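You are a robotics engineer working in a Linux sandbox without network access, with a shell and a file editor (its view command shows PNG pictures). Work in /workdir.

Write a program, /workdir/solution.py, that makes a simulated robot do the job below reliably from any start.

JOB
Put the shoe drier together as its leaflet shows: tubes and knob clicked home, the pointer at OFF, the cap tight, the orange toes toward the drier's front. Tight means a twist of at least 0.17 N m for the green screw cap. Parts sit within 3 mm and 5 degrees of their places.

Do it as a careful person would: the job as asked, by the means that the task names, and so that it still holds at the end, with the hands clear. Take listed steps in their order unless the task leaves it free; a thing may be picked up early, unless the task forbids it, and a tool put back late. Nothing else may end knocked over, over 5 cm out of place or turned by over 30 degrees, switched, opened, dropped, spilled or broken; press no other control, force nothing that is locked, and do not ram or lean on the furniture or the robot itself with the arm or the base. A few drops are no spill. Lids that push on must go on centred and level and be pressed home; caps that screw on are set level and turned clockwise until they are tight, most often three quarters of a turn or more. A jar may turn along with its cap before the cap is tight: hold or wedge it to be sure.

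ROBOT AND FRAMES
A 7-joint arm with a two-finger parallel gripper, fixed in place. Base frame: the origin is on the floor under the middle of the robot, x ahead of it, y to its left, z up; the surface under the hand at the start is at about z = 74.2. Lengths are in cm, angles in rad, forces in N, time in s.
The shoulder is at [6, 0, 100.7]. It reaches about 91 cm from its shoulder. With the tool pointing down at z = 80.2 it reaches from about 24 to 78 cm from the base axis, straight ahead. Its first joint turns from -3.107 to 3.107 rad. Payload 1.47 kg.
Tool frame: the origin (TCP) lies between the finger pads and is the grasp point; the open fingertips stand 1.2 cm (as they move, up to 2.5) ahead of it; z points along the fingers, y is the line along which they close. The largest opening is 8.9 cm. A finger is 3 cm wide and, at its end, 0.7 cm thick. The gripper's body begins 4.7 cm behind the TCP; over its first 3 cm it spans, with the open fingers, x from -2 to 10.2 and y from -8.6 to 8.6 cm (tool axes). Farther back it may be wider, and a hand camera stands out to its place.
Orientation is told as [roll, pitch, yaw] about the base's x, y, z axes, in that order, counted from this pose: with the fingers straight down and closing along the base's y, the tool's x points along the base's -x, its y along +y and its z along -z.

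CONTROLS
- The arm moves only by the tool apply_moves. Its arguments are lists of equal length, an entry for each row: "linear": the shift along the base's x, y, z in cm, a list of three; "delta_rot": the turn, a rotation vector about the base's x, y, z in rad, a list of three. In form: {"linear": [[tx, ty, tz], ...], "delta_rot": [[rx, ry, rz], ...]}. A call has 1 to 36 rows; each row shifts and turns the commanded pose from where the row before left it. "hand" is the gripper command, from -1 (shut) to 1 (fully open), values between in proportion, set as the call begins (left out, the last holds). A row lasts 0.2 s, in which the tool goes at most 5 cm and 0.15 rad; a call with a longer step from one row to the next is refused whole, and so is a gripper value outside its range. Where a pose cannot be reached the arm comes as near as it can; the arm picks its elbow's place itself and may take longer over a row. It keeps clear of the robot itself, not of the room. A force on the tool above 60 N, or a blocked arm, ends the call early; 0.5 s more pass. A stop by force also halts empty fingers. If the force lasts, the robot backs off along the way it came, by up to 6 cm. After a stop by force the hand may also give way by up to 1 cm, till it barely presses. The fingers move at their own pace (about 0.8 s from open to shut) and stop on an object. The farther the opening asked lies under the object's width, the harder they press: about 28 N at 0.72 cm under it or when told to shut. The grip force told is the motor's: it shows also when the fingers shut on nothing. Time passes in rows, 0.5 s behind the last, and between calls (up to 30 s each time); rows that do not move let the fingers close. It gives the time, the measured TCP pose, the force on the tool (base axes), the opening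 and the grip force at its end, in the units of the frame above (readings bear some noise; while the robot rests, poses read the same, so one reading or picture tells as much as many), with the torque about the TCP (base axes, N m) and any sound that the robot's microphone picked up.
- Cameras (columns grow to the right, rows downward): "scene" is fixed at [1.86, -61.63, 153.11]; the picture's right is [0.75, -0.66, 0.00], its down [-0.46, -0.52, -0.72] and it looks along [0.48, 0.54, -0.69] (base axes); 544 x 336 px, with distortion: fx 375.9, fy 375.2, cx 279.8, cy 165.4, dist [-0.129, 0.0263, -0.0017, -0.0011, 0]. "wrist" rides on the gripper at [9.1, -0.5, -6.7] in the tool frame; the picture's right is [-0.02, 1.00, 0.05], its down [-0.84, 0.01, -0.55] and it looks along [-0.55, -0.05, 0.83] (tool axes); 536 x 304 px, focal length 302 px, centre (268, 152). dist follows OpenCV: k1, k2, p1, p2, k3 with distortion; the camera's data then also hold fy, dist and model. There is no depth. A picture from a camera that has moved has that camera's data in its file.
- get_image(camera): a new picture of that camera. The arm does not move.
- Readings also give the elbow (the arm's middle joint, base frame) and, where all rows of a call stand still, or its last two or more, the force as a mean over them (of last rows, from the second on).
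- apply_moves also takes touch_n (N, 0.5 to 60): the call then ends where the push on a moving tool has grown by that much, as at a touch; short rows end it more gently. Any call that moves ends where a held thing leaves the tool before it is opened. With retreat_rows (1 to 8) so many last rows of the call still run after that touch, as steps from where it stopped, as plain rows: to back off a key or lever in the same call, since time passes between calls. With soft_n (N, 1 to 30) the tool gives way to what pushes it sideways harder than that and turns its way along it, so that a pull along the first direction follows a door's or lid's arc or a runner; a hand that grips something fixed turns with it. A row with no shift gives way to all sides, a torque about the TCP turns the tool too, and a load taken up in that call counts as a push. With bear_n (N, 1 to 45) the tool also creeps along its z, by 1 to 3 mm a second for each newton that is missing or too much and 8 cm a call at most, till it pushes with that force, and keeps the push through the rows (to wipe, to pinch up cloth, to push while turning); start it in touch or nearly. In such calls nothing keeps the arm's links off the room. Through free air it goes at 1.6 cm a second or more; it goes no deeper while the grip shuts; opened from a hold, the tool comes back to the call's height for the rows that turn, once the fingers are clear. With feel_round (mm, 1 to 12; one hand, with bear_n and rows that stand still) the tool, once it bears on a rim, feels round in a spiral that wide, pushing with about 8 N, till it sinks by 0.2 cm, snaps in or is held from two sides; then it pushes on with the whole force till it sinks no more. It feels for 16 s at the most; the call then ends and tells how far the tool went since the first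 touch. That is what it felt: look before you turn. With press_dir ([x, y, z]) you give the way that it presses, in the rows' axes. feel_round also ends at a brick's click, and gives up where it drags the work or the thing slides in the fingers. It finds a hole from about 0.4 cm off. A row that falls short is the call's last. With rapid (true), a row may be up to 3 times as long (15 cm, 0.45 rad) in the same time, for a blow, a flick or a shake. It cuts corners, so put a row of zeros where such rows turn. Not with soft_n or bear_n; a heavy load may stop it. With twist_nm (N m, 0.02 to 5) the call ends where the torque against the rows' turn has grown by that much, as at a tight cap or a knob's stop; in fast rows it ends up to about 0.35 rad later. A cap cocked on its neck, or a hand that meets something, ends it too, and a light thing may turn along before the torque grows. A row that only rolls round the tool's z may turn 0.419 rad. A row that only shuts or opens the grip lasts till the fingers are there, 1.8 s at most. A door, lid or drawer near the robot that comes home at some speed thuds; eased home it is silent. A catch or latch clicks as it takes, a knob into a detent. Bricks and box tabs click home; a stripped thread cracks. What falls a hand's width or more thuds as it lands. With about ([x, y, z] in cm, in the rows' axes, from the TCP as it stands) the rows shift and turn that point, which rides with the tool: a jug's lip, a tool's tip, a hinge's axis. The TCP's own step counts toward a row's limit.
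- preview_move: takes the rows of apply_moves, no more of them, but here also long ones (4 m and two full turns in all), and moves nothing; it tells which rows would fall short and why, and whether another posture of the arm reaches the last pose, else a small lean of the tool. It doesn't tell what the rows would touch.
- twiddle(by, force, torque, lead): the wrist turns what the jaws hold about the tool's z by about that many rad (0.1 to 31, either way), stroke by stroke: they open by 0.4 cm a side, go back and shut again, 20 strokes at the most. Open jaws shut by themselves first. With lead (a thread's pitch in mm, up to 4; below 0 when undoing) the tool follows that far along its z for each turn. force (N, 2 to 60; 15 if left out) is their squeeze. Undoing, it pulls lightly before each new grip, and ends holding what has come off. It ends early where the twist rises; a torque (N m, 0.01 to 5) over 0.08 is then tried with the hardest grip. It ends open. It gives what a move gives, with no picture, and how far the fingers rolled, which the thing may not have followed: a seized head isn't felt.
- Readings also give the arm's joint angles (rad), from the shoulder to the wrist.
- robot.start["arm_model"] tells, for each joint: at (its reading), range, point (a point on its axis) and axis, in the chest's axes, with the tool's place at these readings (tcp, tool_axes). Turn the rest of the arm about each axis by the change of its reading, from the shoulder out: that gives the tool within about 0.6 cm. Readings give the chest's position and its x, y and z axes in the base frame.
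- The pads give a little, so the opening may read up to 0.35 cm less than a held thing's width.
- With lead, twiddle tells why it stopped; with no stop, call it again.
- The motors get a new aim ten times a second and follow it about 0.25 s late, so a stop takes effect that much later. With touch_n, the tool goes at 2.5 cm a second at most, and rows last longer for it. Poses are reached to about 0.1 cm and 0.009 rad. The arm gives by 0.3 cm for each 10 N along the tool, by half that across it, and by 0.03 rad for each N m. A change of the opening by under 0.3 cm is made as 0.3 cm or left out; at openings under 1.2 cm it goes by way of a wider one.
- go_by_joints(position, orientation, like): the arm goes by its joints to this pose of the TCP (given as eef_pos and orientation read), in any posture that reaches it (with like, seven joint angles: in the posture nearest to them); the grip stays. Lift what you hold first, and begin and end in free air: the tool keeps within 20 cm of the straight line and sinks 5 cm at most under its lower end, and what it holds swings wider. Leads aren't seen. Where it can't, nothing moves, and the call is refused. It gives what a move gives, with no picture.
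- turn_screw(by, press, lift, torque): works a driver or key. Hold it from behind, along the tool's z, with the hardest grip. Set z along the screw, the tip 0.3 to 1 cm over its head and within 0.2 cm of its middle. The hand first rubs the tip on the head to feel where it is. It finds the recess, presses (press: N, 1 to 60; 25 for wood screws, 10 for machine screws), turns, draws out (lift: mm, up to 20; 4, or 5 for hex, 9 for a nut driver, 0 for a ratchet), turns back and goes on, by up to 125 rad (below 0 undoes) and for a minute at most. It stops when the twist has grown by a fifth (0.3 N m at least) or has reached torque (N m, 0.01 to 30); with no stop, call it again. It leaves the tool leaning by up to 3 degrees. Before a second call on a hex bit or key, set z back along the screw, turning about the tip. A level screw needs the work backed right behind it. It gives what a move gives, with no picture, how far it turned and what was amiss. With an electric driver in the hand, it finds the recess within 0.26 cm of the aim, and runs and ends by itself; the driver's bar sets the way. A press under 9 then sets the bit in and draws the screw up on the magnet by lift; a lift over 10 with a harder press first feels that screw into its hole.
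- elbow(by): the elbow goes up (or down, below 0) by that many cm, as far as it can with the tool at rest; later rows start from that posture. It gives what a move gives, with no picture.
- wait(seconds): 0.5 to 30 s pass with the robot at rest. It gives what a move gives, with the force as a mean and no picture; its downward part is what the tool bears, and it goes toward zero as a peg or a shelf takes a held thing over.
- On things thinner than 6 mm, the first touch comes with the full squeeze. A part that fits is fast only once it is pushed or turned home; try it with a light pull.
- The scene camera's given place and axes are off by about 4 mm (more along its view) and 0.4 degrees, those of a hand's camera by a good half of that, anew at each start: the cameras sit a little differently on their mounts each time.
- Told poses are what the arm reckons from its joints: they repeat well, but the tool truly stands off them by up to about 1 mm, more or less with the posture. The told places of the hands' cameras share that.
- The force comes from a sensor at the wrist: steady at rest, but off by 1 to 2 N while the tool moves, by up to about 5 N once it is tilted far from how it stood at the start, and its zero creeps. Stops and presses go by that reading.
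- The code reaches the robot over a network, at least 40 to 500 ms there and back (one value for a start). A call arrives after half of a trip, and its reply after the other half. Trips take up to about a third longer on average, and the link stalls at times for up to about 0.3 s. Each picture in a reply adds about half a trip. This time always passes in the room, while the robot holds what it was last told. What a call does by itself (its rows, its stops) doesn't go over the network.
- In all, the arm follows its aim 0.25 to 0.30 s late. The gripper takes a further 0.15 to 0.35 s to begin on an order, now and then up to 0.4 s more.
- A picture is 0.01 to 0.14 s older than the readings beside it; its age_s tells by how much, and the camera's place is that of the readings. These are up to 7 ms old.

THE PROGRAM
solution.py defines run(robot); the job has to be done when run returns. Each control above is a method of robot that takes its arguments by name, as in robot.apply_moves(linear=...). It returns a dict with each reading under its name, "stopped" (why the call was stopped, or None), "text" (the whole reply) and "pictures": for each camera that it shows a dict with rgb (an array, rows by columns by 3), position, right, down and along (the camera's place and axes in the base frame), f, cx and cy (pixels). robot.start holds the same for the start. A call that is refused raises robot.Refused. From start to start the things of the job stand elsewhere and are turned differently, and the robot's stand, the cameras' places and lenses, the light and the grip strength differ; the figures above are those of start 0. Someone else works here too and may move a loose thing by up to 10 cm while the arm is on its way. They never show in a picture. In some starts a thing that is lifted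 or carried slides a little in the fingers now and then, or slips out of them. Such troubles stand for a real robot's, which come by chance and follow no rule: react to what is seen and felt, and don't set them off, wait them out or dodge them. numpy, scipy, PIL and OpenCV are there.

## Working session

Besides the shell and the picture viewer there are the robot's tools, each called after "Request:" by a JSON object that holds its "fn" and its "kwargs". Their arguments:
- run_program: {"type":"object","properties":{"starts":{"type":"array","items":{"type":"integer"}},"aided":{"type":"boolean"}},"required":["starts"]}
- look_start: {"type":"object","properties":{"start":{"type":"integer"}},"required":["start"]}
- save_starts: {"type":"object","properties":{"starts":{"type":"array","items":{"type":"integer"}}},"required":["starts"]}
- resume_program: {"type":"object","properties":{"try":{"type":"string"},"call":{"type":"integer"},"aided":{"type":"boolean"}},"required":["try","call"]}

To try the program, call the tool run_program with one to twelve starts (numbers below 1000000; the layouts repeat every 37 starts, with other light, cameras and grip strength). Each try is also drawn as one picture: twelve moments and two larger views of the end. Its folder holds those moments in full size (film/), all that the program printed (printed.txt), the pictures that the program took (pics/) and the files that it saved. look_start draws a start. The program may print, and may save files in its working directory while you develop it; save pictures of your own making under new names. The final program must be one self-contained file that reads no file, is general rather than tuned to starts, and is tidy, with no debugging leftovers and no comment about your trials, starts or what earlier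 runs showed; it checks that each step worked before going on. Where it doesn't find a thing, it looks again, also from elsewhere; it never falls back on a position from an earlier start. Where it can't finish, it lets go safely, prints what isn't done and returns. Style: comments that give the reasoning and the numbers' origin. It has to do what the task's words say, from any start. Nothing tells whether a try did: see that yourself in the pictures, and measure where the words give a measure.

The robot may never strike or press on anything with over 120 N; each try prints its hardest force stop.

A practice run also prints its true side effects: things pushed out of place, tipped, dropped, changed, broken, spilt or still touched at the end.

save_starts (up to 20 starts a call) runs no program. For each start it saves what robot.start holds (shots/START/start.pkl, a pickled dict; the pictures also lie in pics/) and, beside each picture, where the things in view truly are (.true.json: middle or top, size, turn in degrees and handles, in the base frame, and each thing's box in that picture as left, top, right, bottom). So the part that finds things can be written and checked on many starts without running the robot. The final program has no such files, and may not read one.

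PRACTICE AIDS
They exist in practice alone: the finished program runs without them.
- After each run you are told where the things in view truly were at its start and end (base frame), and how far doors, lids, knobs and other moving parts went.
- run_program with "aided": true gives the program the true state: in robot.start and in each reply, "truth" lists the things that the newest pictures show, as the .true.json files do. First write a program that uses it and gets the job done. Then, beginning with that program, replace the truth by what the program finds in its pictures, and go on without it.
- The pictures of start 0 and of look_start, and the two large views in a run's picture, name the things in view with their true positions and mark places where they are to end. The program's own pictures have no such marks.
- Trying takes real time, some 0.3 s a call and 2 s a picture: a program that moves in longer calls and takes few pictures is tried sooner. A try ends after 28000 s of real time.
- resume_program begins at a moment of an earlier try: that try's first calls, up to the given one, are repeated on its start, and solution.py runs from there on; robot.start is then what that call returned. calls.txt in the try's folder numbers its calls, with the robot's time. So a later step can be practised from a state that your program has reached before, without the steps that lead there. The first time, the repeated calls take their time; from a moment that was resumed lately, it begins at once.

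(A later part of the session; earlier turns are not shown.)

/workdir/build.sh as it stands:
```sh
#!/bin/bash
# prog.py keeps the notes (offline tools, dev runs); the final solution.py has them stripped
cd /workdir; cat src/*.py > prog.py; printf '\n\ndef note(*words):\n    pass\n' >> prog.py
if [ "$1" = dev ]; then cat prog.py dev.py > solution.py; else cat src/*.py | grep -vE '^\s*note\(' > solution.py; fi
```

View /workdir/v/a.png

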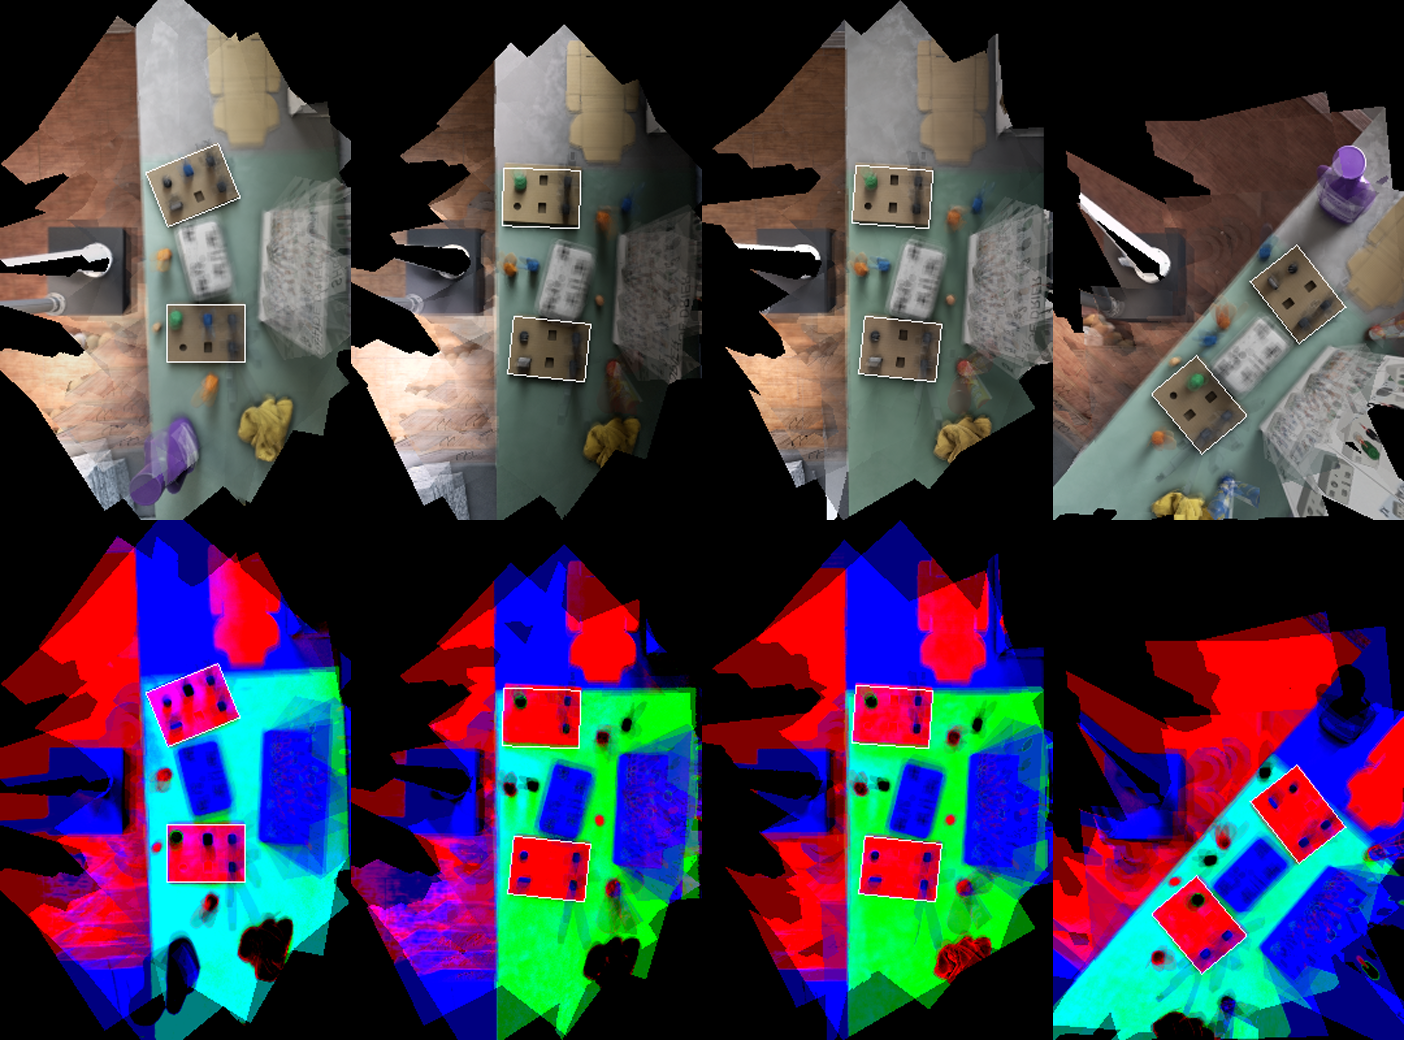

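```bash
cd /workdir && cat v/t72.txt | tail -80; ps aux | grep python | head
```

```text
agent    19808  0.0  0.0   7696  3240 ?        S    06:56   0:00 timeout 1500 python3 t72.py 034_start191 034_start192 043
agent    19872  0.0  0.0   4320  2672 ?        S    06:56   0:00 grep python
```

```bash
cd /workdir && ./build.sh && python3 -m py_compile solution.py && awk 'length>120' solution.py | head; python3 unused.py; wc -l solution.py; grep -n -i "start [0-9]\|trial\|earlier run\|truth\|debug" solution.py | head
```

```text
unused def run 2290
unused arg match _ 722
2297 solution.py
```

```bash
cd /workdir && for i in $(seq 1 55); do if pgrep -f t72.py >/dev/null; then sleep 10; else break; fi; done; cat v/t72.txt | tail -120
```

```text
034_start191 area 1.05 cpu160 long tube 0.71, short tube 0.69, long tube 0.67, short tube 0.68
034_start192 area 1.04 cpu230 blue nozzle 0.73, filter 0.70, long tube 0.69
043_start1011 area 1.04 cpu34 
043_start1013 area 1.04 cpu36 
043_start1018 area 1.05 cpu35 
043_start1051 area 1.05 cpu140 blue nozzle 0.67, filter 0.70
043_start1061 area 1.04 cpu34 
043_start1076 area 1.03 cpu34 
043_start1080 area 1.04 cpu35 
043_start1081 area 1.04 cpu33 
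043_start1100 area 1.04 cpu38 
043_start1143 area 1.05 cpu34 
043_start1147 area 1.04 cpu35 
043_start1156 area 1.04 cpu34 
```

Request:
{"fn": "run_program", "kwargs": {"starts": [191,192,1051,1013,1008,1087]}}

```text
start 191: the program ran to its end; ended at 1115 s after 549 calls; force stops 0; side effects: none; picture: runs/044_start191/film.png
truly, at the start (base frame, cm): shoe drier base middle [50.5, 43.0, 78.3], turned -67.0 degrees; orange shoe nozzle middle [14.8, 71.4, 78.9], turned -41.0 degrees; blue glove nozzle middle [31.5, 38.0, 78.7], turned -7.0 degrees; orange shoe nozzle middle [40.3, 33.5, 78.9], turned -164.0 degrees; blue glove nozzle middle [72.0, 6.4, 78.7], turned 122.0 degrees; air filter middle [31.9, 58.5, 78.5], turned -50.0 degrees; cedar scent block middle [46.5, 65.1, 76.6], turned 122.0 degrees; long air tube middle [13.0, 55.0, 82.2], turned -51.0 degrees; short air tube middle [49.5, 11.0, 79.9], turned -46.0 degrees; long air tube middle [19.0, 47.7, 82.2], turned -50.0 degrees; short air tube middle [56.3, 4.5, 79.9], turned -43.0 degrees; green screw cap middle [63.6, 21.5, 78.1], turned -107.0 degrees; black timer knob middle [27.5, 64.0, 77.6], turned -57.0 degrees; packing insert middle [22.7, 56.9, 75.8], turned 130.0 degrees
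truly, at the end (base frame, cm): shoe drier base middle [50.5, 42.9, 78.3], turned -66.0 degrees; orange shoe nozzle middle [55.0, 39.1, 94.0], turned -67.0 degrees; blue glove nozzle middle [51.4, 33.8, 89.1], turned -66.0 degrees; orange shoe nozzle middle [50.8, 48.8, 94.0], turned -66.0 degrees; blue glove nozzle middle [44.4, 49.8, 89.1], turned -67.0 degrees; air filter middle [54.0, 44.5, 79.6], turned -66.0 degrees; long air tube middle [51.9, 49.3, 84.9], turned -66.0 degrees; short air tube middle [44.4, 49.8, 82.6], turned -66.0 degrees; long air tube middle [56.1, 39.6, 84.9], turned 114.0 degrees; short air tube middle [51.4, 33.8, 82.6], turned -67.0 degrees; green screw cap middle [46.6, 44.2, 81.9], turned 67.0 degrees; black timer knob middle [48.8, 39.2, 81.4], turned -66.0 degrees
truly, parts that move: card box lid flap turns from 90 (shut) to 0 (open) degrees: 0 at the start, 0 to 0 on the way, 0 at the end; card box left lid wing turns from 90 (shut) to 0 (open) degrees: 0 at the start, 0 to 0 on the way, 0 at the end; card box left back ear turns from 90 (shut) to 0 (open) degrees: 0 at the start, 0 to 0 on the way, 0 at the end
The shoe drier is put together.

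start 192: the program ran to its end; ended at 768 s after 485 calls; force stops 0; side effects: none; picture: runs/044_start192/film.png
truly, at the start (base frame, cm): shoe drier base middle [52.5, -0.1, 77.6], turned -78.0 degrees; orange shoe nozzle middle [39.1, 16.9, 78.2], turned 112.0 degrees; blue glove nozzle middle [64.9, 11.0, 78.0], turned -71.0 degrees; orange shoe nozzle middle [71.1, -21.2, 78.2], turned 162.0 degrees; blue glove nozzle middle [32.6, 0.7, 78.0], turned -56.0 degrees; air filter middle [36.2, -21.7, 77.8], turned 101.0 degrees; cedar scent block middle [64.0, 19.6, 75.9], turned -158.0 degrees; long air tube middle [49.8, 41.2, 81.6], turned 96.0 degrees; short air tube middle [52.7, -18.5, 79.2], turned 100.0 degrees; long air tube middle [50.8, 31.7, 81.6], turned 97.0 degrees; short air tube middle [54.6, -27.8, 79.2], turned 101.0 degrees; green screw cap middle [31.8, 31.0, 77.4], turned 107.0 degrees; black timer knob middle [37.3, -30.0, 76.9], turned -80.0 degrees; packing insert middle [41.6, 35.5, 75.1], turned -84.0 degrees
truly, at the end (base frame, cm): shoe drier base middle [52.5, -0.1, 77.6], turned -78.0 degrees; orange shoe nozzle middle [56.1, -4.8, 93.4], turned -79.0 degrees; blue glove nozzle middle [47.9, 7.9, 88.4], turned -79.0 degrees; orange shoe nozzle middle [53.9, 5.7, 93.4], turned -79.0 degrees; blue glove nozzle middle [51.4, -9.2, 88.4], turned -79.0 degrees; air filter middle [56.2, 0.6, 79.0], turned 101.0 degrees; long air tube middle [57.3, -4.6, 84.3], turned 102.0 degrees; short air tube middle [47.9, 7.9, 81.9], turned -78.0 degrees; long air tube middle [55.1, 5.9, 84.3], turned 102.0 degrees; short air tube middle [51.4, -9.3, 81.9], turned 102.0 degrees; green screw cap middle [48.9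, 2.0, 81.2], turned 177.0 degrees; black timer knob middle [50.0, -3.4, 80.8], turned -78.0 degrees; shoe drier leaflet middle [79.2, 6.5, 87.4], turned -88.0 degrees
truly, parts that move: card box lid flap turns from 90 (shut) to 0 (open) degrees: 0 at the start, 0 to 0 on the way, 0 at the end; card box left lid wing turns from 90 (shut) to 0 (open) degrees: 0 at the start, 0 to 0 on the way, 0 at the end; card box left back ear turns from 90 (shut) to 0 (open) degrees: 0 at the start, 0 to 0 on the way, 0 at the end; card box lid turns from 90 (shut) to 0 (open) degrees: 0 at the start, 0 to 0 on the way, 0 at the end
The shoe drier is put together.

start 1051: the program ran to its end; ended at 898 s after 473 calls; force stops 0; side effects: none; picture: runs/044_start1051/film.png
truly, at the start (base frame, cm): shoe drier base middle [52.2, 16.8, 77.4], turned -97.0 degrees; orange shoe nozzle middle [33.0, 56.5, 78.1], turned -41.0 degrees; blue glove nozzle middle [60.6, 53.4, 77.8], turned 46.0 degrees; orange shoe nozzle middle [35.0, 8.5, 78.1], turned -177.0 degrees; blue glove nozzle middle [31.8, 0.7, 77.8], turned -52.0 degrees; air filter middle [40.2, -8.2, 77.7], turned 101.0 degrees; cedar scent block middle [38.2, 21.2, 75.8], turned 27.0 degrees; long air tube middle [45.7, 45.2, 81.5], turned 103.0 degrees; short air tube middle [58.5, -14.3, 79.1], turned -78.0 degrees; long air tube middle [47.9, 36.0, 81.5], turned 102.0 degrees; short air tube middle [56.7, -5.0, 79.1], turned -79.0 degrees; green screw cap middle [29.4, 31.6, 77.3], turned 69.0 degrees; black timer knob middle [42.4, -15.4, 76.8], turned -80.0 degrees; packing insert middle [38.3, 38.7, 75.0], turned -77.0 degrees; packing insert middle [49.0, -11.3, 75.0], turned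 -79.0 degrees; shoe drier leaflet middle [76.5, 19.8, 87.3], turned -81.0 degrees
truly, at the end (base frame, cm): shoe drier base middle [52.1, 16.7, 77.4], turned -96.0 degrees; orange shoe nozzle middle [54.2, 11.2, 93.3], turned -96.0 degrees; blue glove nozzle middle [50.2, 25.8, 88.3], turned 84.0 degrees; orange shoe nozzle middle [55.3, 21.8, 93.3], turned -95.0 degrees; blue glove nozzle middle [48.3, 8.4, 88.3], turned -96.0 degrees; air filter middle [55.9, 16.3, 78.8], turned 84.0 degrees; long air tube middle [56.4, 21.6, 84.1], turned 84.0 degrees; short air tube middle [48.3, 8.4, 81.8], turned -96.0 degrees; long air tube middle [55.3, 11.1, 84.1], turned -96.0 degrees; short air tube middle [50.2, 25.7, 81.8], turned -96.0 degrees; green screw cap middle [49.3, 19.8, 81.1], turned -133.0 degrees; black timer knob middle [48.8, 14.3, 80.6], turned -96.0 degrees; shoe drier leaflet middle [76.5, 19.8, 87.3], turned -81.0 degrees; packing insert middle [38.2, 38.7, 75.0], turned -78.0 degrees
truly, parts that move: card box lid flap turns from 90 (shut) to 0 (open) degrees: 0 at the start, 0 to 0 on the way, 0 at the end; card box left lid wing turns from 90 (shut) to 0 (open) degrees: 0 at the start, 0 to 0 on the way, 0 at the end
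The shoe drier is put together.

start 1013: the program ran to its end; ended at 1327 s after 612 calls; force stops 0; side effects: none; picture: runs/044_start1013/film.png
truly, at the start (base frame, cm): shoe drier base middle [54.8, 0.8, 78.0], turned -80.0 degrees; orange shoe nozzle middle [53.9, 48.1, 78.8], turned -68.0 degrees; blue glove nozzle middle [62.7, 47.6, 78.5], turned -5.0 degrees; orange shoe nozzle middle [41.1, 2.1, 78.8], turned -31.0 degrees; blue glove nozzle middle [67.2, -21.0, 78.5], turned -152.0 degrees; air filter middle [57.3, 25.6, 78.3], turned -91.0 degrees; cedar scent block middle [40.6, 45.9, 76.1], turned -113.0 degrees; long air tube middle [37.0, -31.4, 82.6], turned -92.0 degrees; short air tube middle [38.2, 25.8, 79.9], turned -90.0 degrees; long air tube middle [37.3, -20.6, 82.6], turned -92.0 degrees; short air tube middle [38.3, 36.6, 79.9], turned -91.0 degrees; green screw cap middle [57.6, -20.1, 77.8], turned 106.0 degrees; black timer knob middle [58.0, 34.9, 77.3], turned -71.0 degrees; packing insert middle [48.2, 31.1, 75.2], turned 89.0 degrees
truly, at the end (base frame, cm): shoe drier base middle [54.6, 0.8, 78.0], turned -80.0 degrees; orange shoe nozzle middle [56.5, 7.2, 96.0], turned -80.0 degrees; blue glove nozzle middle [53.2, -9.5, 90.4], turned -80.0 degrees; orange shoe nozzle middle [58.7, -4.6, 96.0], turned -80.0 degrees; blue glove nozzle middle [49.7, 10.0, 90.4], turned -80.0 degrees; air filter middle [58.9, 1.6, 79.6], turned 100.0 degrees; long air tube middle [60.0, -4.4, 85.6], turned -79.0 degrees; short air tube middle [53.2, -9.5, 82.9], turned 100.0 degrees; long air tube middle [57.8, 7.5, 85.6], turned 100.0 degrees; short air tube middle [49.7, 10.0, 82.9], turned -80.0 degrees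; green screw cap middle [50.7, 3.3, 82.2], turned -98.0 degrees; black timer knob middle [51.8, -2.9, 81.6], turned -80.0 degrees
truly, parts that move: card box lid flap turns from 90 (shut) to 0 (open) degrees: 0 at the start, 0 to 0 on the way, 0 at the end; card box left lid wing turns from 90 (shut) to 0 (open) degrees: 0 at the start, 0 to 0 on the way, 0 at the end; card box left back ear turns from 90 (shut) to 0 (open) degrees: 0 at the start, 0 to 0 on the way, 0 at the end; card box lid turns from 90 (shut) to 0 (open) degrees: 0 at the start, 0 to 0 on the way, 0 at the end
cedar: it is no longer where it was seen
long tube: the part slipped out of the fingers
The shoe drier is put together.

start 1008: the program ran to its end; ended at 908 s after 468 calls; force stops 0; side effects: none; picture: runs/044_start1008/film.png
truly, at the start (base frame, cm): shoe drier base middle [51.5, -4.5, 76.8], turned -103.0 degrees; orange shoe nozzle middle [71.9, 19.3, 77.5], turned 156.0 degrees; blue glove nozzle middle [52.8, 39.6, 77.3], turned 142.0 degrees; orange shoe nozzle middle [36.9, 1.3, 77.5], turned -28.0 degrees; blue glove nozzle middle [37.7, -44.6, 77.3], turned -126.0 degrees; air filter middle [33.7, -25.1, 77.1], turned 84.0 degrees; cedar scent block middle [31.8, 32.4, 75.0], turned 139.0 degrees; long air tube middle [51.0, -37.6, 81.3], turned -96.0 degrees; short air tube middle [56.7, 15.3, 78.7], turned 78.0 degrees; long air tube middle [58.8, 25.6, 81.3], turned -102.0 degrees; short air tube middle [52.2, -27.1, 78.7], turned -99.0 degrees; green screw cap middle [36.5, 21.2, 76.6], turned -143.0 degrees; black timer knob middle [32.5, -37.0, 76.1], turned -19.0 degrees; packing insert middle [48.3, 22.5, 74.1], turned -102.0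 degrees
truly, at the end (base frame, cm): shoe drier base middle [51.3, -4.5, 76.8], turned -103.0 degrees; orange shoe nozzle middle [55.5, 0.6, 94.4], turned -103.0 degrees; blue glove nozzle middle [46.1, -13.3, 88.9], turned 77.0 degrees; orange shoe nozzle middle [52.9, -10.9, 94.4], turned -103.0 degrees; blue glove nozzle middle [50.4, 5.6, 88.9], turned 77.0 degrees; air filter middle [55.5, -5.4, 78.4], turned 77.0 degrees; long air tube middle [54.2, -11.2, 84.3], turned -103.0 degrees; short air tube middle [46.1, -13.3, 81.6], turned 77.0 degrees; long air tube middle [56.7, 0.3, 84.3], turned -103.0 degrees; short air tube middle [50.4, 5.6, 81.6], turned -103.0 degrees; green screw cap middle [48.7, -0.8, 80.9], turned -6.0 degrees; black timer knob middle [47.4, -6.7, 80.4], turned -102.0 degrees
truly, parts that move: card box lid flap turns from 90 (shut) to 0 (open) degrees: 0 at the start, 0 to 0 on the way, 0 at the end; card box left lid wing turns from 90 (shut) to 0 (open) degrees: 0 at the start, 0 to 0 on the way, 0 at the end; card box lid turns from 90 (shut) to 0 (open) degrees: 0 at the start, 0 to 0 on the way, 0 at the end
The shoe drier is put together.

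start 1087: the program ran to its end; ended at 697 s after 450 calls; force stops 0; side effects: none; picture: runs/044_start1087/film.png
truly, at the start (base frame, cm): shoe drier base middle [54.8, 0.8, 78.0], turned -80.0 degrees; orange shoe nozzle middle [53.9, 48.1, 78.8], turned -68.0 degrees; blue glove nozzle middle [62.7, 47.6, 78.5], turned -5.0 degrees; orange shoe nozzle middle [41.1, 2.1, 78.8], turned -31.0 degrees; blue glove nozzle middle [67.2, -21.0, 78.5], turned -152.0 degrees; air filter middle [57.3, 25.6, 78.3], turned -91.0 degrees; cedar scent block middle [40.6, 45.9, 76.1], turned -113.0 degrees; long air tube middle [37.0, -31.4, 82.6], turned -92.0 degrees; short air tube middle [38.2, 25.8, 79.9], turned -90.0 degrees; long air tube middle [37.3, -20.6, 82.6], turned -92.0 degrees; short air tube middle [38.3, 36.6, 79.9], turned -91.0 degrees; green screw cap middle [57.6, -20.1, 77.8], turned 106.0 degrees; black timer knob middle [58.0, 34.9, 77.3], turned -71.0 degrees; packing insert middle [48.2, 31.1, 75.2], turned 89.0 degrees; air freshener can middle [72.8, 37.8, 84.9], turned -71.0 degrees
truly, at the end (base frame, cm): shoe drier base middle [54.7, 0.8, 78.0], turned -80.0 degrees; orange shoe nozzle middle [56.6, 7.3, 96.0], turned -80.0 degrees; blue glove nozzle middle [53.4, -9.5, 90.4], turned -80.0 degrees; orange shoe nozzle middle [58.7, -4.7, 96.0], turned -79.0 degrees; blue glove nozzle middle [49.8, 9.9, 90.4], turned -80.0 degrees; air filter middle [59.0, 1.5, 79.6], turned -80.0 degrees; long air tube middle [60.1, -4.4, 85.6], turned -80.0 degrees; short air tube middle [53.3, -9.6, 82.9], turned 100.0 degrees; long air tube middle [57.9, 7.5, 85.6], turned -80.0 degrees; short air tube middle [49.8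, 9.9, 82.9], turned -80.0 degrees; green screw cap middle [50.8, 3.2, 82.2], turned -117.0 degrees; black timer knob middle [51.9, -2.9, 81.6], turned -81.0 degrees
truly, parts that move: card box lid flap turns from 90 (shut) to 0 (open) degrees: 0 at the start, 0 to 0 on the way, 0 at the end; card box left lid wing turns from 90 (shut) to 0 (open) degrees: 0 at the start, 0 to 0 on the way, 0 at the end; card box left back ear turns from 90 (shut) to 0 (open) degrees: 0 at the start, 0 to 0 on the way, 0 at the end; card box lid turns from 90 (shut) to 0 (open) degrees: 0 at the start, 0 to 0 on the way, 0 at the end
The shoe drier is put together.
```

View /workdir/runs/044_start191/film.png

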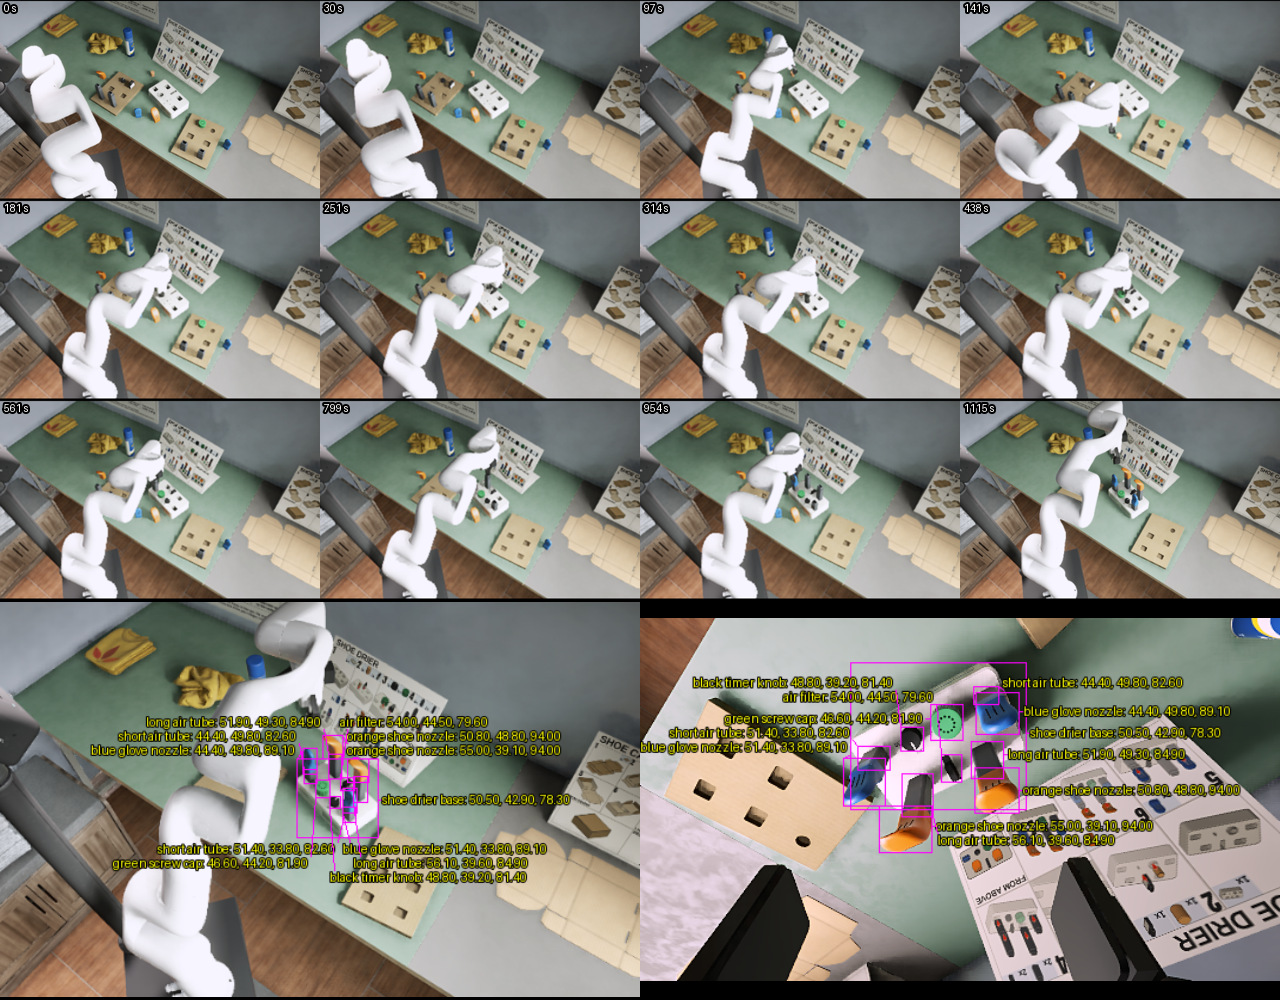

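```bash
cd /workdir && cp solution.py clean_044.py && sed -n 1,420p solution.py
```

```text
"""Puts the shoe drier together, in the order of its leaflet.

1. The hand camera surveys the table. Edge models of the kit are fitted to the pictures, which gives the
   base, the kit's scale and every loose part; whatever else stands about is mapped as an obstacle.
2. Each part is taken with a grasp that is free both where it stands and at its seat. Its place in the
   fingers is measured by a touch and a picture, and it is lowered into the seat under a light push.
3. The filter is pressed down. Knob and tubes are pressed until the microphone hears them snap, the knob after
   it is turned to OFF. The cap is screwed down until the wrist feels it tight. The nozzles only sit on the tubes.
4. Every step is checked. After any trouble the hand is freed and the table surveyed anew; a part that
   has fallen over is stood up again before it is fitted.
"""

import itertools
import math
import re
from collections import namedtuple

import cv2
import numpy as np
from scipy import ndimage
from scipy.spatial import ConvexHull, cKDTree
from scipy.spatial.transform import Rotation
from scipy.stats import theilslopes

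cv2.setNumThreads(1)  # processor time passes in the room, so idle worker threads only cost


class Trouble(Exception):
    """A step did not work; the text says what was seen or felt."""


# ---------------------------------------------------------------------------------------------
# Geometry (cm, rad)
# ---------------------------------------------------------------------------------------------

UP = np.array([0.0, 0.0, 1.0])
TOOL_DOWN = np.diag([-1.0, 1.0, -1.0])  # the tool's axes at roll = pitch = yaw = 0


def rot_z(angle):
    c, s = math.cos(angle), math.sin(angle)
    return np.array([[c, -s, 0.0], [s, c, 0.0], [0.0, 0.0, 1.0]])


def rot_y(angle):
    c, s = math.cos(angle), math.sin(angle)
    return np.array([[c, 0.0, s], [0.0, 1.0, 0.0], [-s, 0.0, c]])


def rot(vector):
    return cv2.Rodrigues(np.asarray(vector, float))[0]


def rot_vector(matrix):
    return Rotation.from_matrix(matrix).as_rotvec()


def norm(v):
    return np.linalg.norm(v, axis=-1)


def unit(v):
    return v / np.maximum(norm(v), 1e-9)[..., None]


class Pose:
    """A rigid frame: the columns of R are its axes, t is its origin."""

    def __init__(self, R, t):
        self.R, self.t = np.asarray(R, float), np.asarray(t, float)

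    def __matmul__(self, other):
        return Pose(self.R @ other.R, self.R @ other.t + self.t)

    def __call__(self, points):
        return np.asarray(points) @ self.R.T + self.t

    def local(self, points):
        return (np.asarray(points) - self.t) @ self.R

    def inverse(self):
        return Pose(self.R.T, -self.t @ self.R)

    def shifted(self, by):
        return Pose(self.R, self.t + by)

    def raised(self, by):
        return self.shifted(by * UP)

    def backed(self, by):
        return self.shifted(-by * self.R[:, 2])

    def turned(self, vector, pivot):
        turn = rot(vector)
        return Pose(turn @ self.R, turn @ (self.t - pivot) + pivot)

    @property
    def yaw(self):
        return math.atan2(self.R[1, 0], self.R[0, 0])

    @property
    def tilt(self):
        return math.acos(min(1.0, max(-1.0, self.R[2, 2])))


# ---------------------------------------------------------------------------------------------
# The kit. All sizes were measured in hand-camera pictures and hold for scale 1; the whole kit
# is a few percent larger or smaller together, and that one factor is measured on the base.
# ---------------------------------------------------------------------------------------------

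# The base's frame lies in the middle of its top face; -y is the front (the printed side).
BASE_HALF, BASE_CORNER, BASE_HEIGHT = (12.02, 7.01), 1.63, 6.0
FRONT_SOCKETS = [(-9.2, -3.0), (9.2, -3.0)]
BACK_SOCKETS = [(-5.6, 4.0), (5.6, 4.0)]
SOCKET_HALF, SOCKET_CORNER = (1.70, 1.30), 0.45
SLOT, SLOT_HALF = (0.0, 4.0), (0.59, 2.29)
NECK, NECK_BORE, NECK_RADIUS, NECK_HEIGHT = (-2.9, -3.2), 1.3, 1.7, 0.8
SHAFT, SHAFT_HEIGHT = (2.9, -3.2), 1.1
INSERT_HALF = (10.5, 14.0)           # the packing inserts
INSERT_TOP, POCKET_FLOOR = 2.0, 0.8  # over the table
SPIGOT = 1.6                         # length of a tube's narrow upper end, which takes a nozzle


def tube_sections(length):
    step = length - SPIGOT
    return [(0, 1.6, 1.2, 0, 0.4), (0.2, 1.7, 1.3, 0, 0.5), (step, 1.7, 1.3, 0, 0.5),
            (step + 0.01, 1.38, 0.98, 0, 0.33), (length - 0.2, 1.38, 0.98, 0, 0.33), (length, 1.28, 0.88, 0, 0.23)]


def round_sections(*rings):
    return [(z, r, r, 0, r) for z, r in rings]


# Each part is a stack of rounded rectangles (height, half x, half y, shift in y, corner radius)
# over the middle of its foot. The orange toe points along -y, the knob's pointer along +y.
SECTIONS = {
    "cedar": round_sections((0, 1.29), (3.45, 1.29), (3.6, 1.17)),
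    "filter": [(0, 0.59, 2.3, 0, 0.03), (4.4, 0.59, 2.3, 0, 0.03),
               (4.41, 0.58, 1.31, 0, 0.1), (6.07, 0.58, 1.31, 0, 0.1)],
    "knob": round_sections((0, 1.56), (1.77, 1.45)),
    "cap": round_sections((0, 2.14), (2.65, 2.14), (2.8, 2.0)),
    "short tube": tube_sections(9.0),
    "long tube": tube_sections(14.0),
    "blue nozzle": [(0, 1.85, 1.45, 0, 0.6), (1.9, 1.85, 1.46, 0, 0.6), (3.0, 1.96, 0.78, 0, 0.55),
                    (5.46, 2.11, 0.67, 0, 0.55), (7.0, 1.81, 0.58, 0, 0.5), (7.75, 1.1, 0.47, 0, 0.3)],
    "orange nozzle": [(0, 1.85, 1.46, 0, 0.6), (1.93, 1.82, 1.48, 0, 0.55), (4.22, 2.01, 1.43, -0.34, 1.0),
                      (5.98, 2.24, 1.16, -1.25, 0.92), (7.4, 2.1, 0.91, -2.39, 0.72),
                      (8.27, 1.54, 0.54, -3.44, 0.53)],
}
COLOUR = {"cedar": "wood", "filter": "grey", "knob": "dark", "cap": "green", "short tube": "dark",
          "long tube": "dark", "blue nozzle": "blue", "orange nozzle": "orange"}
ROUND = ("cedar", "knob", "cap")
SNAPPING = ("knob", "short tube", "long tube")
UPRIGHT, LYING, PROPPED = range(3)

# The leaflet's steps, in its order. The heights are those of the part's foot over the base's top: where it
# stands if set down a little off its seat (the cap: on the cedar block), where it meets the seat's mouth,
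# where it stops when merely set in, and where it is when it is home.
Step = namedtuple("Step", "name place rim mouth stop home")
STEPS = ([Step("cedar", NECK, NECK_HEIGHT, NECK_HEIGHT, -1.4, -1.4), Step("filter", SLOT, 0.0, 0.0, -4.0, -4.0),
          Step("knob", SHAFT, SHAFT_HEIGHT, SHAFT_HEIGHT, 0.2, 0.05), Step("cap", NECK, 2.2, NECK_HEIGHT, 0.48, 0.0)]
         + [Step("short tube", place, 0.0, 0.0, -2.25, -2.4) for place in FRONT_SOCKETS]
         + [Step("long tube", place, 0.0, 0.0, -2.25, -2.4) for place in BACK_SOCKETS]
         + [Step("blue nozzle", place, 6.6, 6.6, 5.0, 5.0) for place in FRONT_SOCKETS]
         + [Step("orange nozzle", place, 11.6, 11.6, 10.0, 10.0) for place in BACK_SOCKETS])


def rounded_rectangle(half_x, half_y, radius, per_corner=4):
    """Its outline, counter-clockwise."""
    radius = min(radius, half_x - 1e-3, half_y - 1e-3)
    arc = np.linspace(0, math.pi / 2, per_corner)
    return np.concatenate([
        np.c_[sx * (half_x - radius) + radius * np.cos(arc + i * math.pi / 2),
              sy * (half_y - radius) + radius * np.sin(arc + i * math.pi / 2)]
        for i, (sx, sy) in enumerate([(1, 1), (-1, 1), (-1, -1), (1, -1)])])


def along_segments(starts, ends, lengths, spacing):
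    """Evenly spread points on a set of segments, with each one's direction."""
    total = np.cumsum(lengths)
    at = np.arange(spacing / 2, total[-1], spacing)
    k = np.searchsorted(total, at)
    part = 1 - (total[k] - at) / lengths[k]
    return starts[k] + part[:, None] * (ends - starts)[k], unit(ends - starts)[k]


def rim(centre, z, half, radius, spacing=0.25):
    """Points and directions round a level rounded rectangle."""
    corners = rounded_rectangle(*half, radius, 8) + centre
    corners = np.c_[corners, np.full(len(corners), z)]
    following = np.roll(corners, -1, 0)
    return along_segments(corners, following, norm(following - corners), spacing)


class Solid:
    """A closed triangle mesh through a stack of sections."""

    def __init__(self, sections, scale=1.0, per_corner=4, colour="pale"):
        self.sections, self.colour = np.array(sections, float) * scale, colour
        n = 4 * per_corner
        self.rings = np.array([np.c_[rounded_rectangle(hx, hy, r, per_corner) + [0, y], np.full(n, z)]
                               for z, hx, hy, y, r in self.sections])
        self.vertices = self.rings.reshape(-1, 3)
        self.height = self.sections[-1, 0]
        top = len(self.vertices) - n
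        faces = []
        for low, i in itertools.product(range(0, top, n), range(n)):
            a, b = low + i, low + (i + 1) % n
            faces += [(a, b, b + n), (a, b + n, a + n)]
        for i in range(1, n - 1):
            faces += [(0, i + 1, i), (top, top + i, top + i + 1)]
        owner = {(f[i], f[(i + 1) % 3]): k for k, f in enumerate(faces) for i in range(3)}
        self.faces = np.array(faces)
        self.edges = np.array([(a, b, k, owner[b, a]) for (a, b), k in owner.items()])
        self.skin = np.concatenate([rim((0, y), z, (hx, hy), r, 0.6)[0] for z, hx, hy, y, r in self.slices(0.6)])
        self.middle = self.skin.mean(0)
        self.box = np.array([[self.vertices.min(0), self.vertices.max(0)]])

    def slices(self, spacing):
        levels = self.sections[:, 0]
        z = np.linspace(levels[0], levels[-1], 2 + int((levels[-1] - levels[0]) / spacing))
        return np.array([np.interp(z, levels, column) for column in self.sections.T]).T

    def paint(self, mask, pixels):
        """Fills the silhouette in, given the vertices' pixels: each storey of the stack is convex."""
        rings = np.round(np.clip(pixels, -4000, 4000) * 16).astype(np.int32).reshape(len(self.rings), -1, 2)
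        for low, high in zip(rings, rings[1:]):
            cv2.fillConvexPoly(mask, cv2.convexHull(np.r_[low, high]), 1, cv2.LINE_8, 4)

    def outline(self, view, pose, count):
        """About `count` points of the silhouette in a view, and their directions (own frame)."""
        px = view.project(pose(self.vertices))
        a, b = (px[self.faces[:, i]] - px[self.faces[:, 0]] for i in (1, 2))
        facing = a[:, 0] * b[:, 1] < a[:, 1] * b[:, 0]
        first, second = self.edges[facing[self.edges[:, 2]] & ~facing[self.edges[:, 3]], :2].T
        lengths = norm(px[second] - px[first]) + 1e-9
        points, directions = along_segments(self.vertices[first], self.vertices[second], lengths,
                                            lengths.sum() / count)
        # Folds that lie inside the silhouette are dropped: just outside them is still the part.
        low, zoom = px.min(0), 190 / np.ptp(px, axis=0).max()
        mask = np.zeros((200, 200), np.uint8)
        self.paint(mask, (px - low) * zoom + 5)
        at, outward = view.project_edges(pose, points, directions)
        column, row = np.round((at - low) * zoom + 5 + 2 * outward).astype(int).clip(0, 199).T
        outer = mask[row, column] == 0
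        return points[outer], directions[outer]


class Kind(Solid):
    """One kind of part, at this start's scale, less the lowest `hidden` cm."""

    def __init__(self, name, scale, hidden=0.0):
        sections = np.array(SECTIONS[name])
        cut = [np.interp(hidden, sections[:, 0], column) for column in sections.T]
        super().__init__([cut, *sections[sections[:, 0] > hidden]], scale, 8 if name in ROUND else 4, COLOUR[name])
        self.name, self.round = name, name in ROUND
        self.two_way = name not in ("knob", "orange nozzle")  # also right when turned by half a turn
        self.twins = np.radians(range(0, 360, 30 if self.round else 180 if self.two_way else 360))  # same shape

    def resting(self, turn):
        """The pose in which, turned like this, it touches z = 0 with its middle over the origin."""
        return Pose(turn, -np.r_[(turn @ self.middle)[:2], (self.vertices @ turn[2]).min()])

    def attitudes(self, state):
        """Its resting poses, but for their yaw, if it is UPRIGHT, LYING on any other face, or PROPPED up."""
        if state == UPRIGHT:
            return [self.resting(np.eye(3))]
        if state == LYING:
            planes = ConvexHull(self.vertices - self.middle).equations
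            downs = [plane[:3] for plane in sorted(planes, key=lambda p: -p[3])
                     if (planes[:, :3] @ (-plane[3] * plane[:3]) + planes[:, 3]).max() < 1e-3]
        else:
            downs = [-(rot_z(side) @ rot_y(tilt))[:, 2] for side in np.radians(range(0, 360, 90))
                     for tilt in np.radians([30, 60, 120, 150])]
        known, poses = [-UP], []
        for down in downs:
            down = np.array([norm(down[:2]), 0, down[2]]) if self.round else down
            if all(rot_z(turn) @ down @ other < 0.9 for other in known for turn in self.twins):
                axis = np.cross(down, -UP)
                known.append(down)
                poses.append(self.resting(rot(unit(axis + [1e-6, 0, 0]) * math.atan2(norm(axis), -down[2]))))
        return poses


def base_rims():
    """The base's sharp edges: points, directions, and +1 where it is brighter outside the rim."""
    rims = [(rim(c, 0, SOCKET_HALF, SOCKET_CORNER), 1) for c in FRONT_SOCKETS + BACK_SOCKETS]
    rims += [(rim(SLOT, 0, SLOT_HALF, 0.02), 1), (rim(NECK, NECK_HEIGHT, (NECK_BORE,) * 2, NECK_BORE), 1),
             (rim(NECK, NECK_HEIGHT, (NECK_RADIUS,) * 2, NECK_RADIUS), -1)]
    return (np.concatenate([r[0] for r, _ in rims]), np.concatenate([r[1] for r, _ in rims]),
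            np.concatenate([np.full(len(r[0]), sign) for r, sign in rims]))


BASE_RIMS = base_rims()
# The body stands on low feet, and its edges are rounded: (height, by how much it is narrower there).
BASE_SECTIONS = [(z, BASE_HALF[0] - less, BASE_HALF[1] - less, 0, BASE_CORNER - less)
                 for z, less in [(-5.6, 0.12), (-5.5, 0), (-0.37, 0), (-0.11, 0.11), (0, 0.36)]]
# The leaflet is an A3 board that leans back by 0.5 rad, over the middle of its lower edge.
LEAFLET = Solid([(0, 21.1, 0.15, 0.15, 0.05), (26.2, 21.1, 0.15, 14.45, 0.05)])


# ---------------------------------------------------------------------------------------------
# The arm and the hand, for planning. Link lengths are those of robot.start["arm_model"] with
# all joints turned back to zero.
# ---------------------------------------------------------------------------------------------

SHOULDER = np.array([6.0, 0.0, 100.7])
UPPER_ARM, FOREARM = np.array([5.25, 0.0, 29.3]), np.array([-7.75, 0.0, 34.25])
WRIST_TO_TCP = np.array([-7.6, 0.0, 24.68])
FLANGE = np.diag([-1.0, -1.0, 1.0])
LONGEST_REACH = 64.2  # shoulder to wrist; fully stretched it is 64.9
# 0.1 rad inside the joints' ranges. The wrist is kept from flipping over (joint 5) and from straightening out
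# (joint 6): it is singular there, and small moves would spin it.
JOINT_LOW = np.array([-2.95, -1.9, -2.95, 0.1, -2.1, 0.3, -2.95])
JOINT_HIGH = np.array([2.95, 1.9, 2.95, 2.95, 2.1, 2.6, 2.95])
POLE = np.array([-10.0, 19.0])  # it stands on the robot's own stand
POLE_BERTH, COLUMN_BERTH = 15.5, 19.0  # between axes; nearer to the pole or its own column, the robot will not go
SWINGS = (0.0, 0.3, -0.3, 0.6, -0.6)  # swinging the elbow aside closes the gap in the last joint's range
FULL_OPENING = 8.9


def azimuth(point):
    return math.atan2(point[1] - SHOULDER[1], point[0] - SHOULDER[0])


def radius(point):
    return math.hypot(point[0] - SHOULDER[0], point[1] - SHOULDER[1])


def stretch(points):
    """How far places lie outside the ring in which the hand can work at any slant."""
    return np.maximum(0, np.abs(norm(points[..., :2] - SHOULDER[:2]) - 47) - 12)


def hand_yaw(tool):
    return math.atan2(-tool.R[0, 1], tool.R[1, 1])


def polar(distance, angle, z):
    return np.array([SHOULDER[0] + distance * math.cos(angle), distance * math.sin(angle), z])


def forward(joints):
    """The tool's pose, and the places of the elbow and the wrist."""
    upper = rot_z(joints[0]) @ rot_y(joints[1]) @ rot_z(joints[2])
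    fore = upper @ rot_y(joints[3])
    hand = fore @ rot_z(joints[4]) @ rot_y(joints[5])
    elbow = SHOULDER + upper @ UPPER_ARM
    wrist = elbow + fore @ FOREARM
    return Pose(hand @ rot_z(joints[6]) @ FLANGE, wrist + hand @ WRIST_TO_TCP), elbow, wrist


def body_gap(tool, elbow, wrist):
    """How far the elbow, the wrist and the hand stay outside the berths round the robot's own body."""
    heel = tool.t - WRIST_TO_TCP[2] * tool.R[:, 2]
    to_pole = min(math.hypot(*(point[:2] - POLE)) for point in (elbow, wrist, heel, tool.t))
    return min(to_pole - POLE_BERTH, radius(heel) - COLUMN_BERTH, radius(tool.t) - COLUMN_BERTH)


def posture(tool, swing=0.0):
    """Joint angles for a tool pose with the elbow `swing` rad off its highest place, or None."""
    l1, l2 = math.hypot(*UPPER_ARM), math.hypot(*FOREARM)
    straight = math.atan2(UPPER_ARM[0], UPPER_ARM[2]) - math.atan2(FOREARM[0], FOREARM[2])
    z = tool.R[:, 2]
    on_axis = tool.t - WRIST_TO_TCP[2] * z - SHOULDER
    fore_axis = np.array([on_axis[0], on_axis[1], 0.0])
    # The wrist lies beside the tool's axis, on the side that the forearm comes from: iterate.
    for _ in range(6):
        side = fore_axis - (fore_axis @ z) * z
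        wrist = on_axis + WRIST_TO_TCP[0] * side / max(math.hypot(*side), 1e-9)
        reach = math.hypot(*wrist)
        j4 = straight + math.acos(min(1.0, max(-1.0, (reach ** 2 - l1 ** 2 - l2 ** 2) / (2 * l1 * l2))))
        folded = UPPER_ARM + rot_y(j4) @ FOREARM
        j1 = math.atan2(wrist[1], wrist[0])
        j2, j3 = math.acos(wrist[2] / reach) - math.atan2(folded[0], folded[2]), 0.0
        upper = rot_z(j1) @ rot_y(j2)
        if swing:
            upper = rot(wrist / reach * swing) @ upper
        fore = upper @ rot_y(j4)
        fore_axis = fore[:, 2]
    if reach > LONGEST_REACH or body_gap(tool, SHOULDER + upper @ UPPER_ARM, SHOULDER + wrist) < 0:
        return None
    if swing:
        s = -1.0 if upper[2, 0] > 0 else 1.0
        j1, j2 = math.atan2(s * upper[1, 2], s * upper[0, 2]), s * math.acos(upper[2, 2])
        j3 = math.atan2(s * upper[2, 1], -s * upper[2, 0])
    rest = fore.T @ tool.R @ FLANGE
    joints = np.array([j1, j2, j3, j4, math.atan2(rest[1, 2], rest[0, 2]), math.acos(min(1.0, rest[2, 2])),
                       math.atan2(rest[2, 1], -rest[2, 0])])
    return joints if (joints >= JOINT_LOW).all() and (joints <= JOINT_HIGH).all() else None


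def any_posture(tool):
    return next((joints for joints in (posture(tool, swing) for swing in SWINGS) if joints is not None), None)


def within_reach(tool):
    """The pose, moved toward the middle of the arm's range as far as needed, and its joints; or None."""
    inward = rot_z(azimuth(tool.t))[:, 0] * (-1 if radius(tool.t) > 42 else 1)
    for shift in range(0, 32, 2):
        joints = any_posture(tool.shifted(shift * inward))
        if joints is not None:
            return tool.shifted(shift * inward), joints
    return None


def tip_ahead(opening):
    """The fingertips swing on 5.5 cm links: 1.2 cm ahead of the TCP when open, up to 2.5 cm."""
    return math.sqrt(5.5 ** 2 - (3.55 - (FULL_OPENING - opening) / 2) ** 2) - 3.0


def finger_boxes(opening):
    """Low and high corners (tool frame) of boxes round each finger, which thickens toward its links."""
    tip, y = tip_ahead(opening), opening / 2
    one = np.array([[(-1.5, y, tip - 1.5), (1.5, y + 0.85, tip)],
                    [(-1.6, y, tip - 3.8), (1.6, y + 1.4, tip - 1.5)],
                    [(-1.6, y + 0.2, tip - 5.0), (1.6, y + 2.6, tip - 3.8)],
                    [(-1.6, y + 0.3, -7.7), (1.6, y + 4.15, tip - 5.0)]])
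    return np.r_[one, np.sort(one * [1, -1, 1], axis=1)]
```

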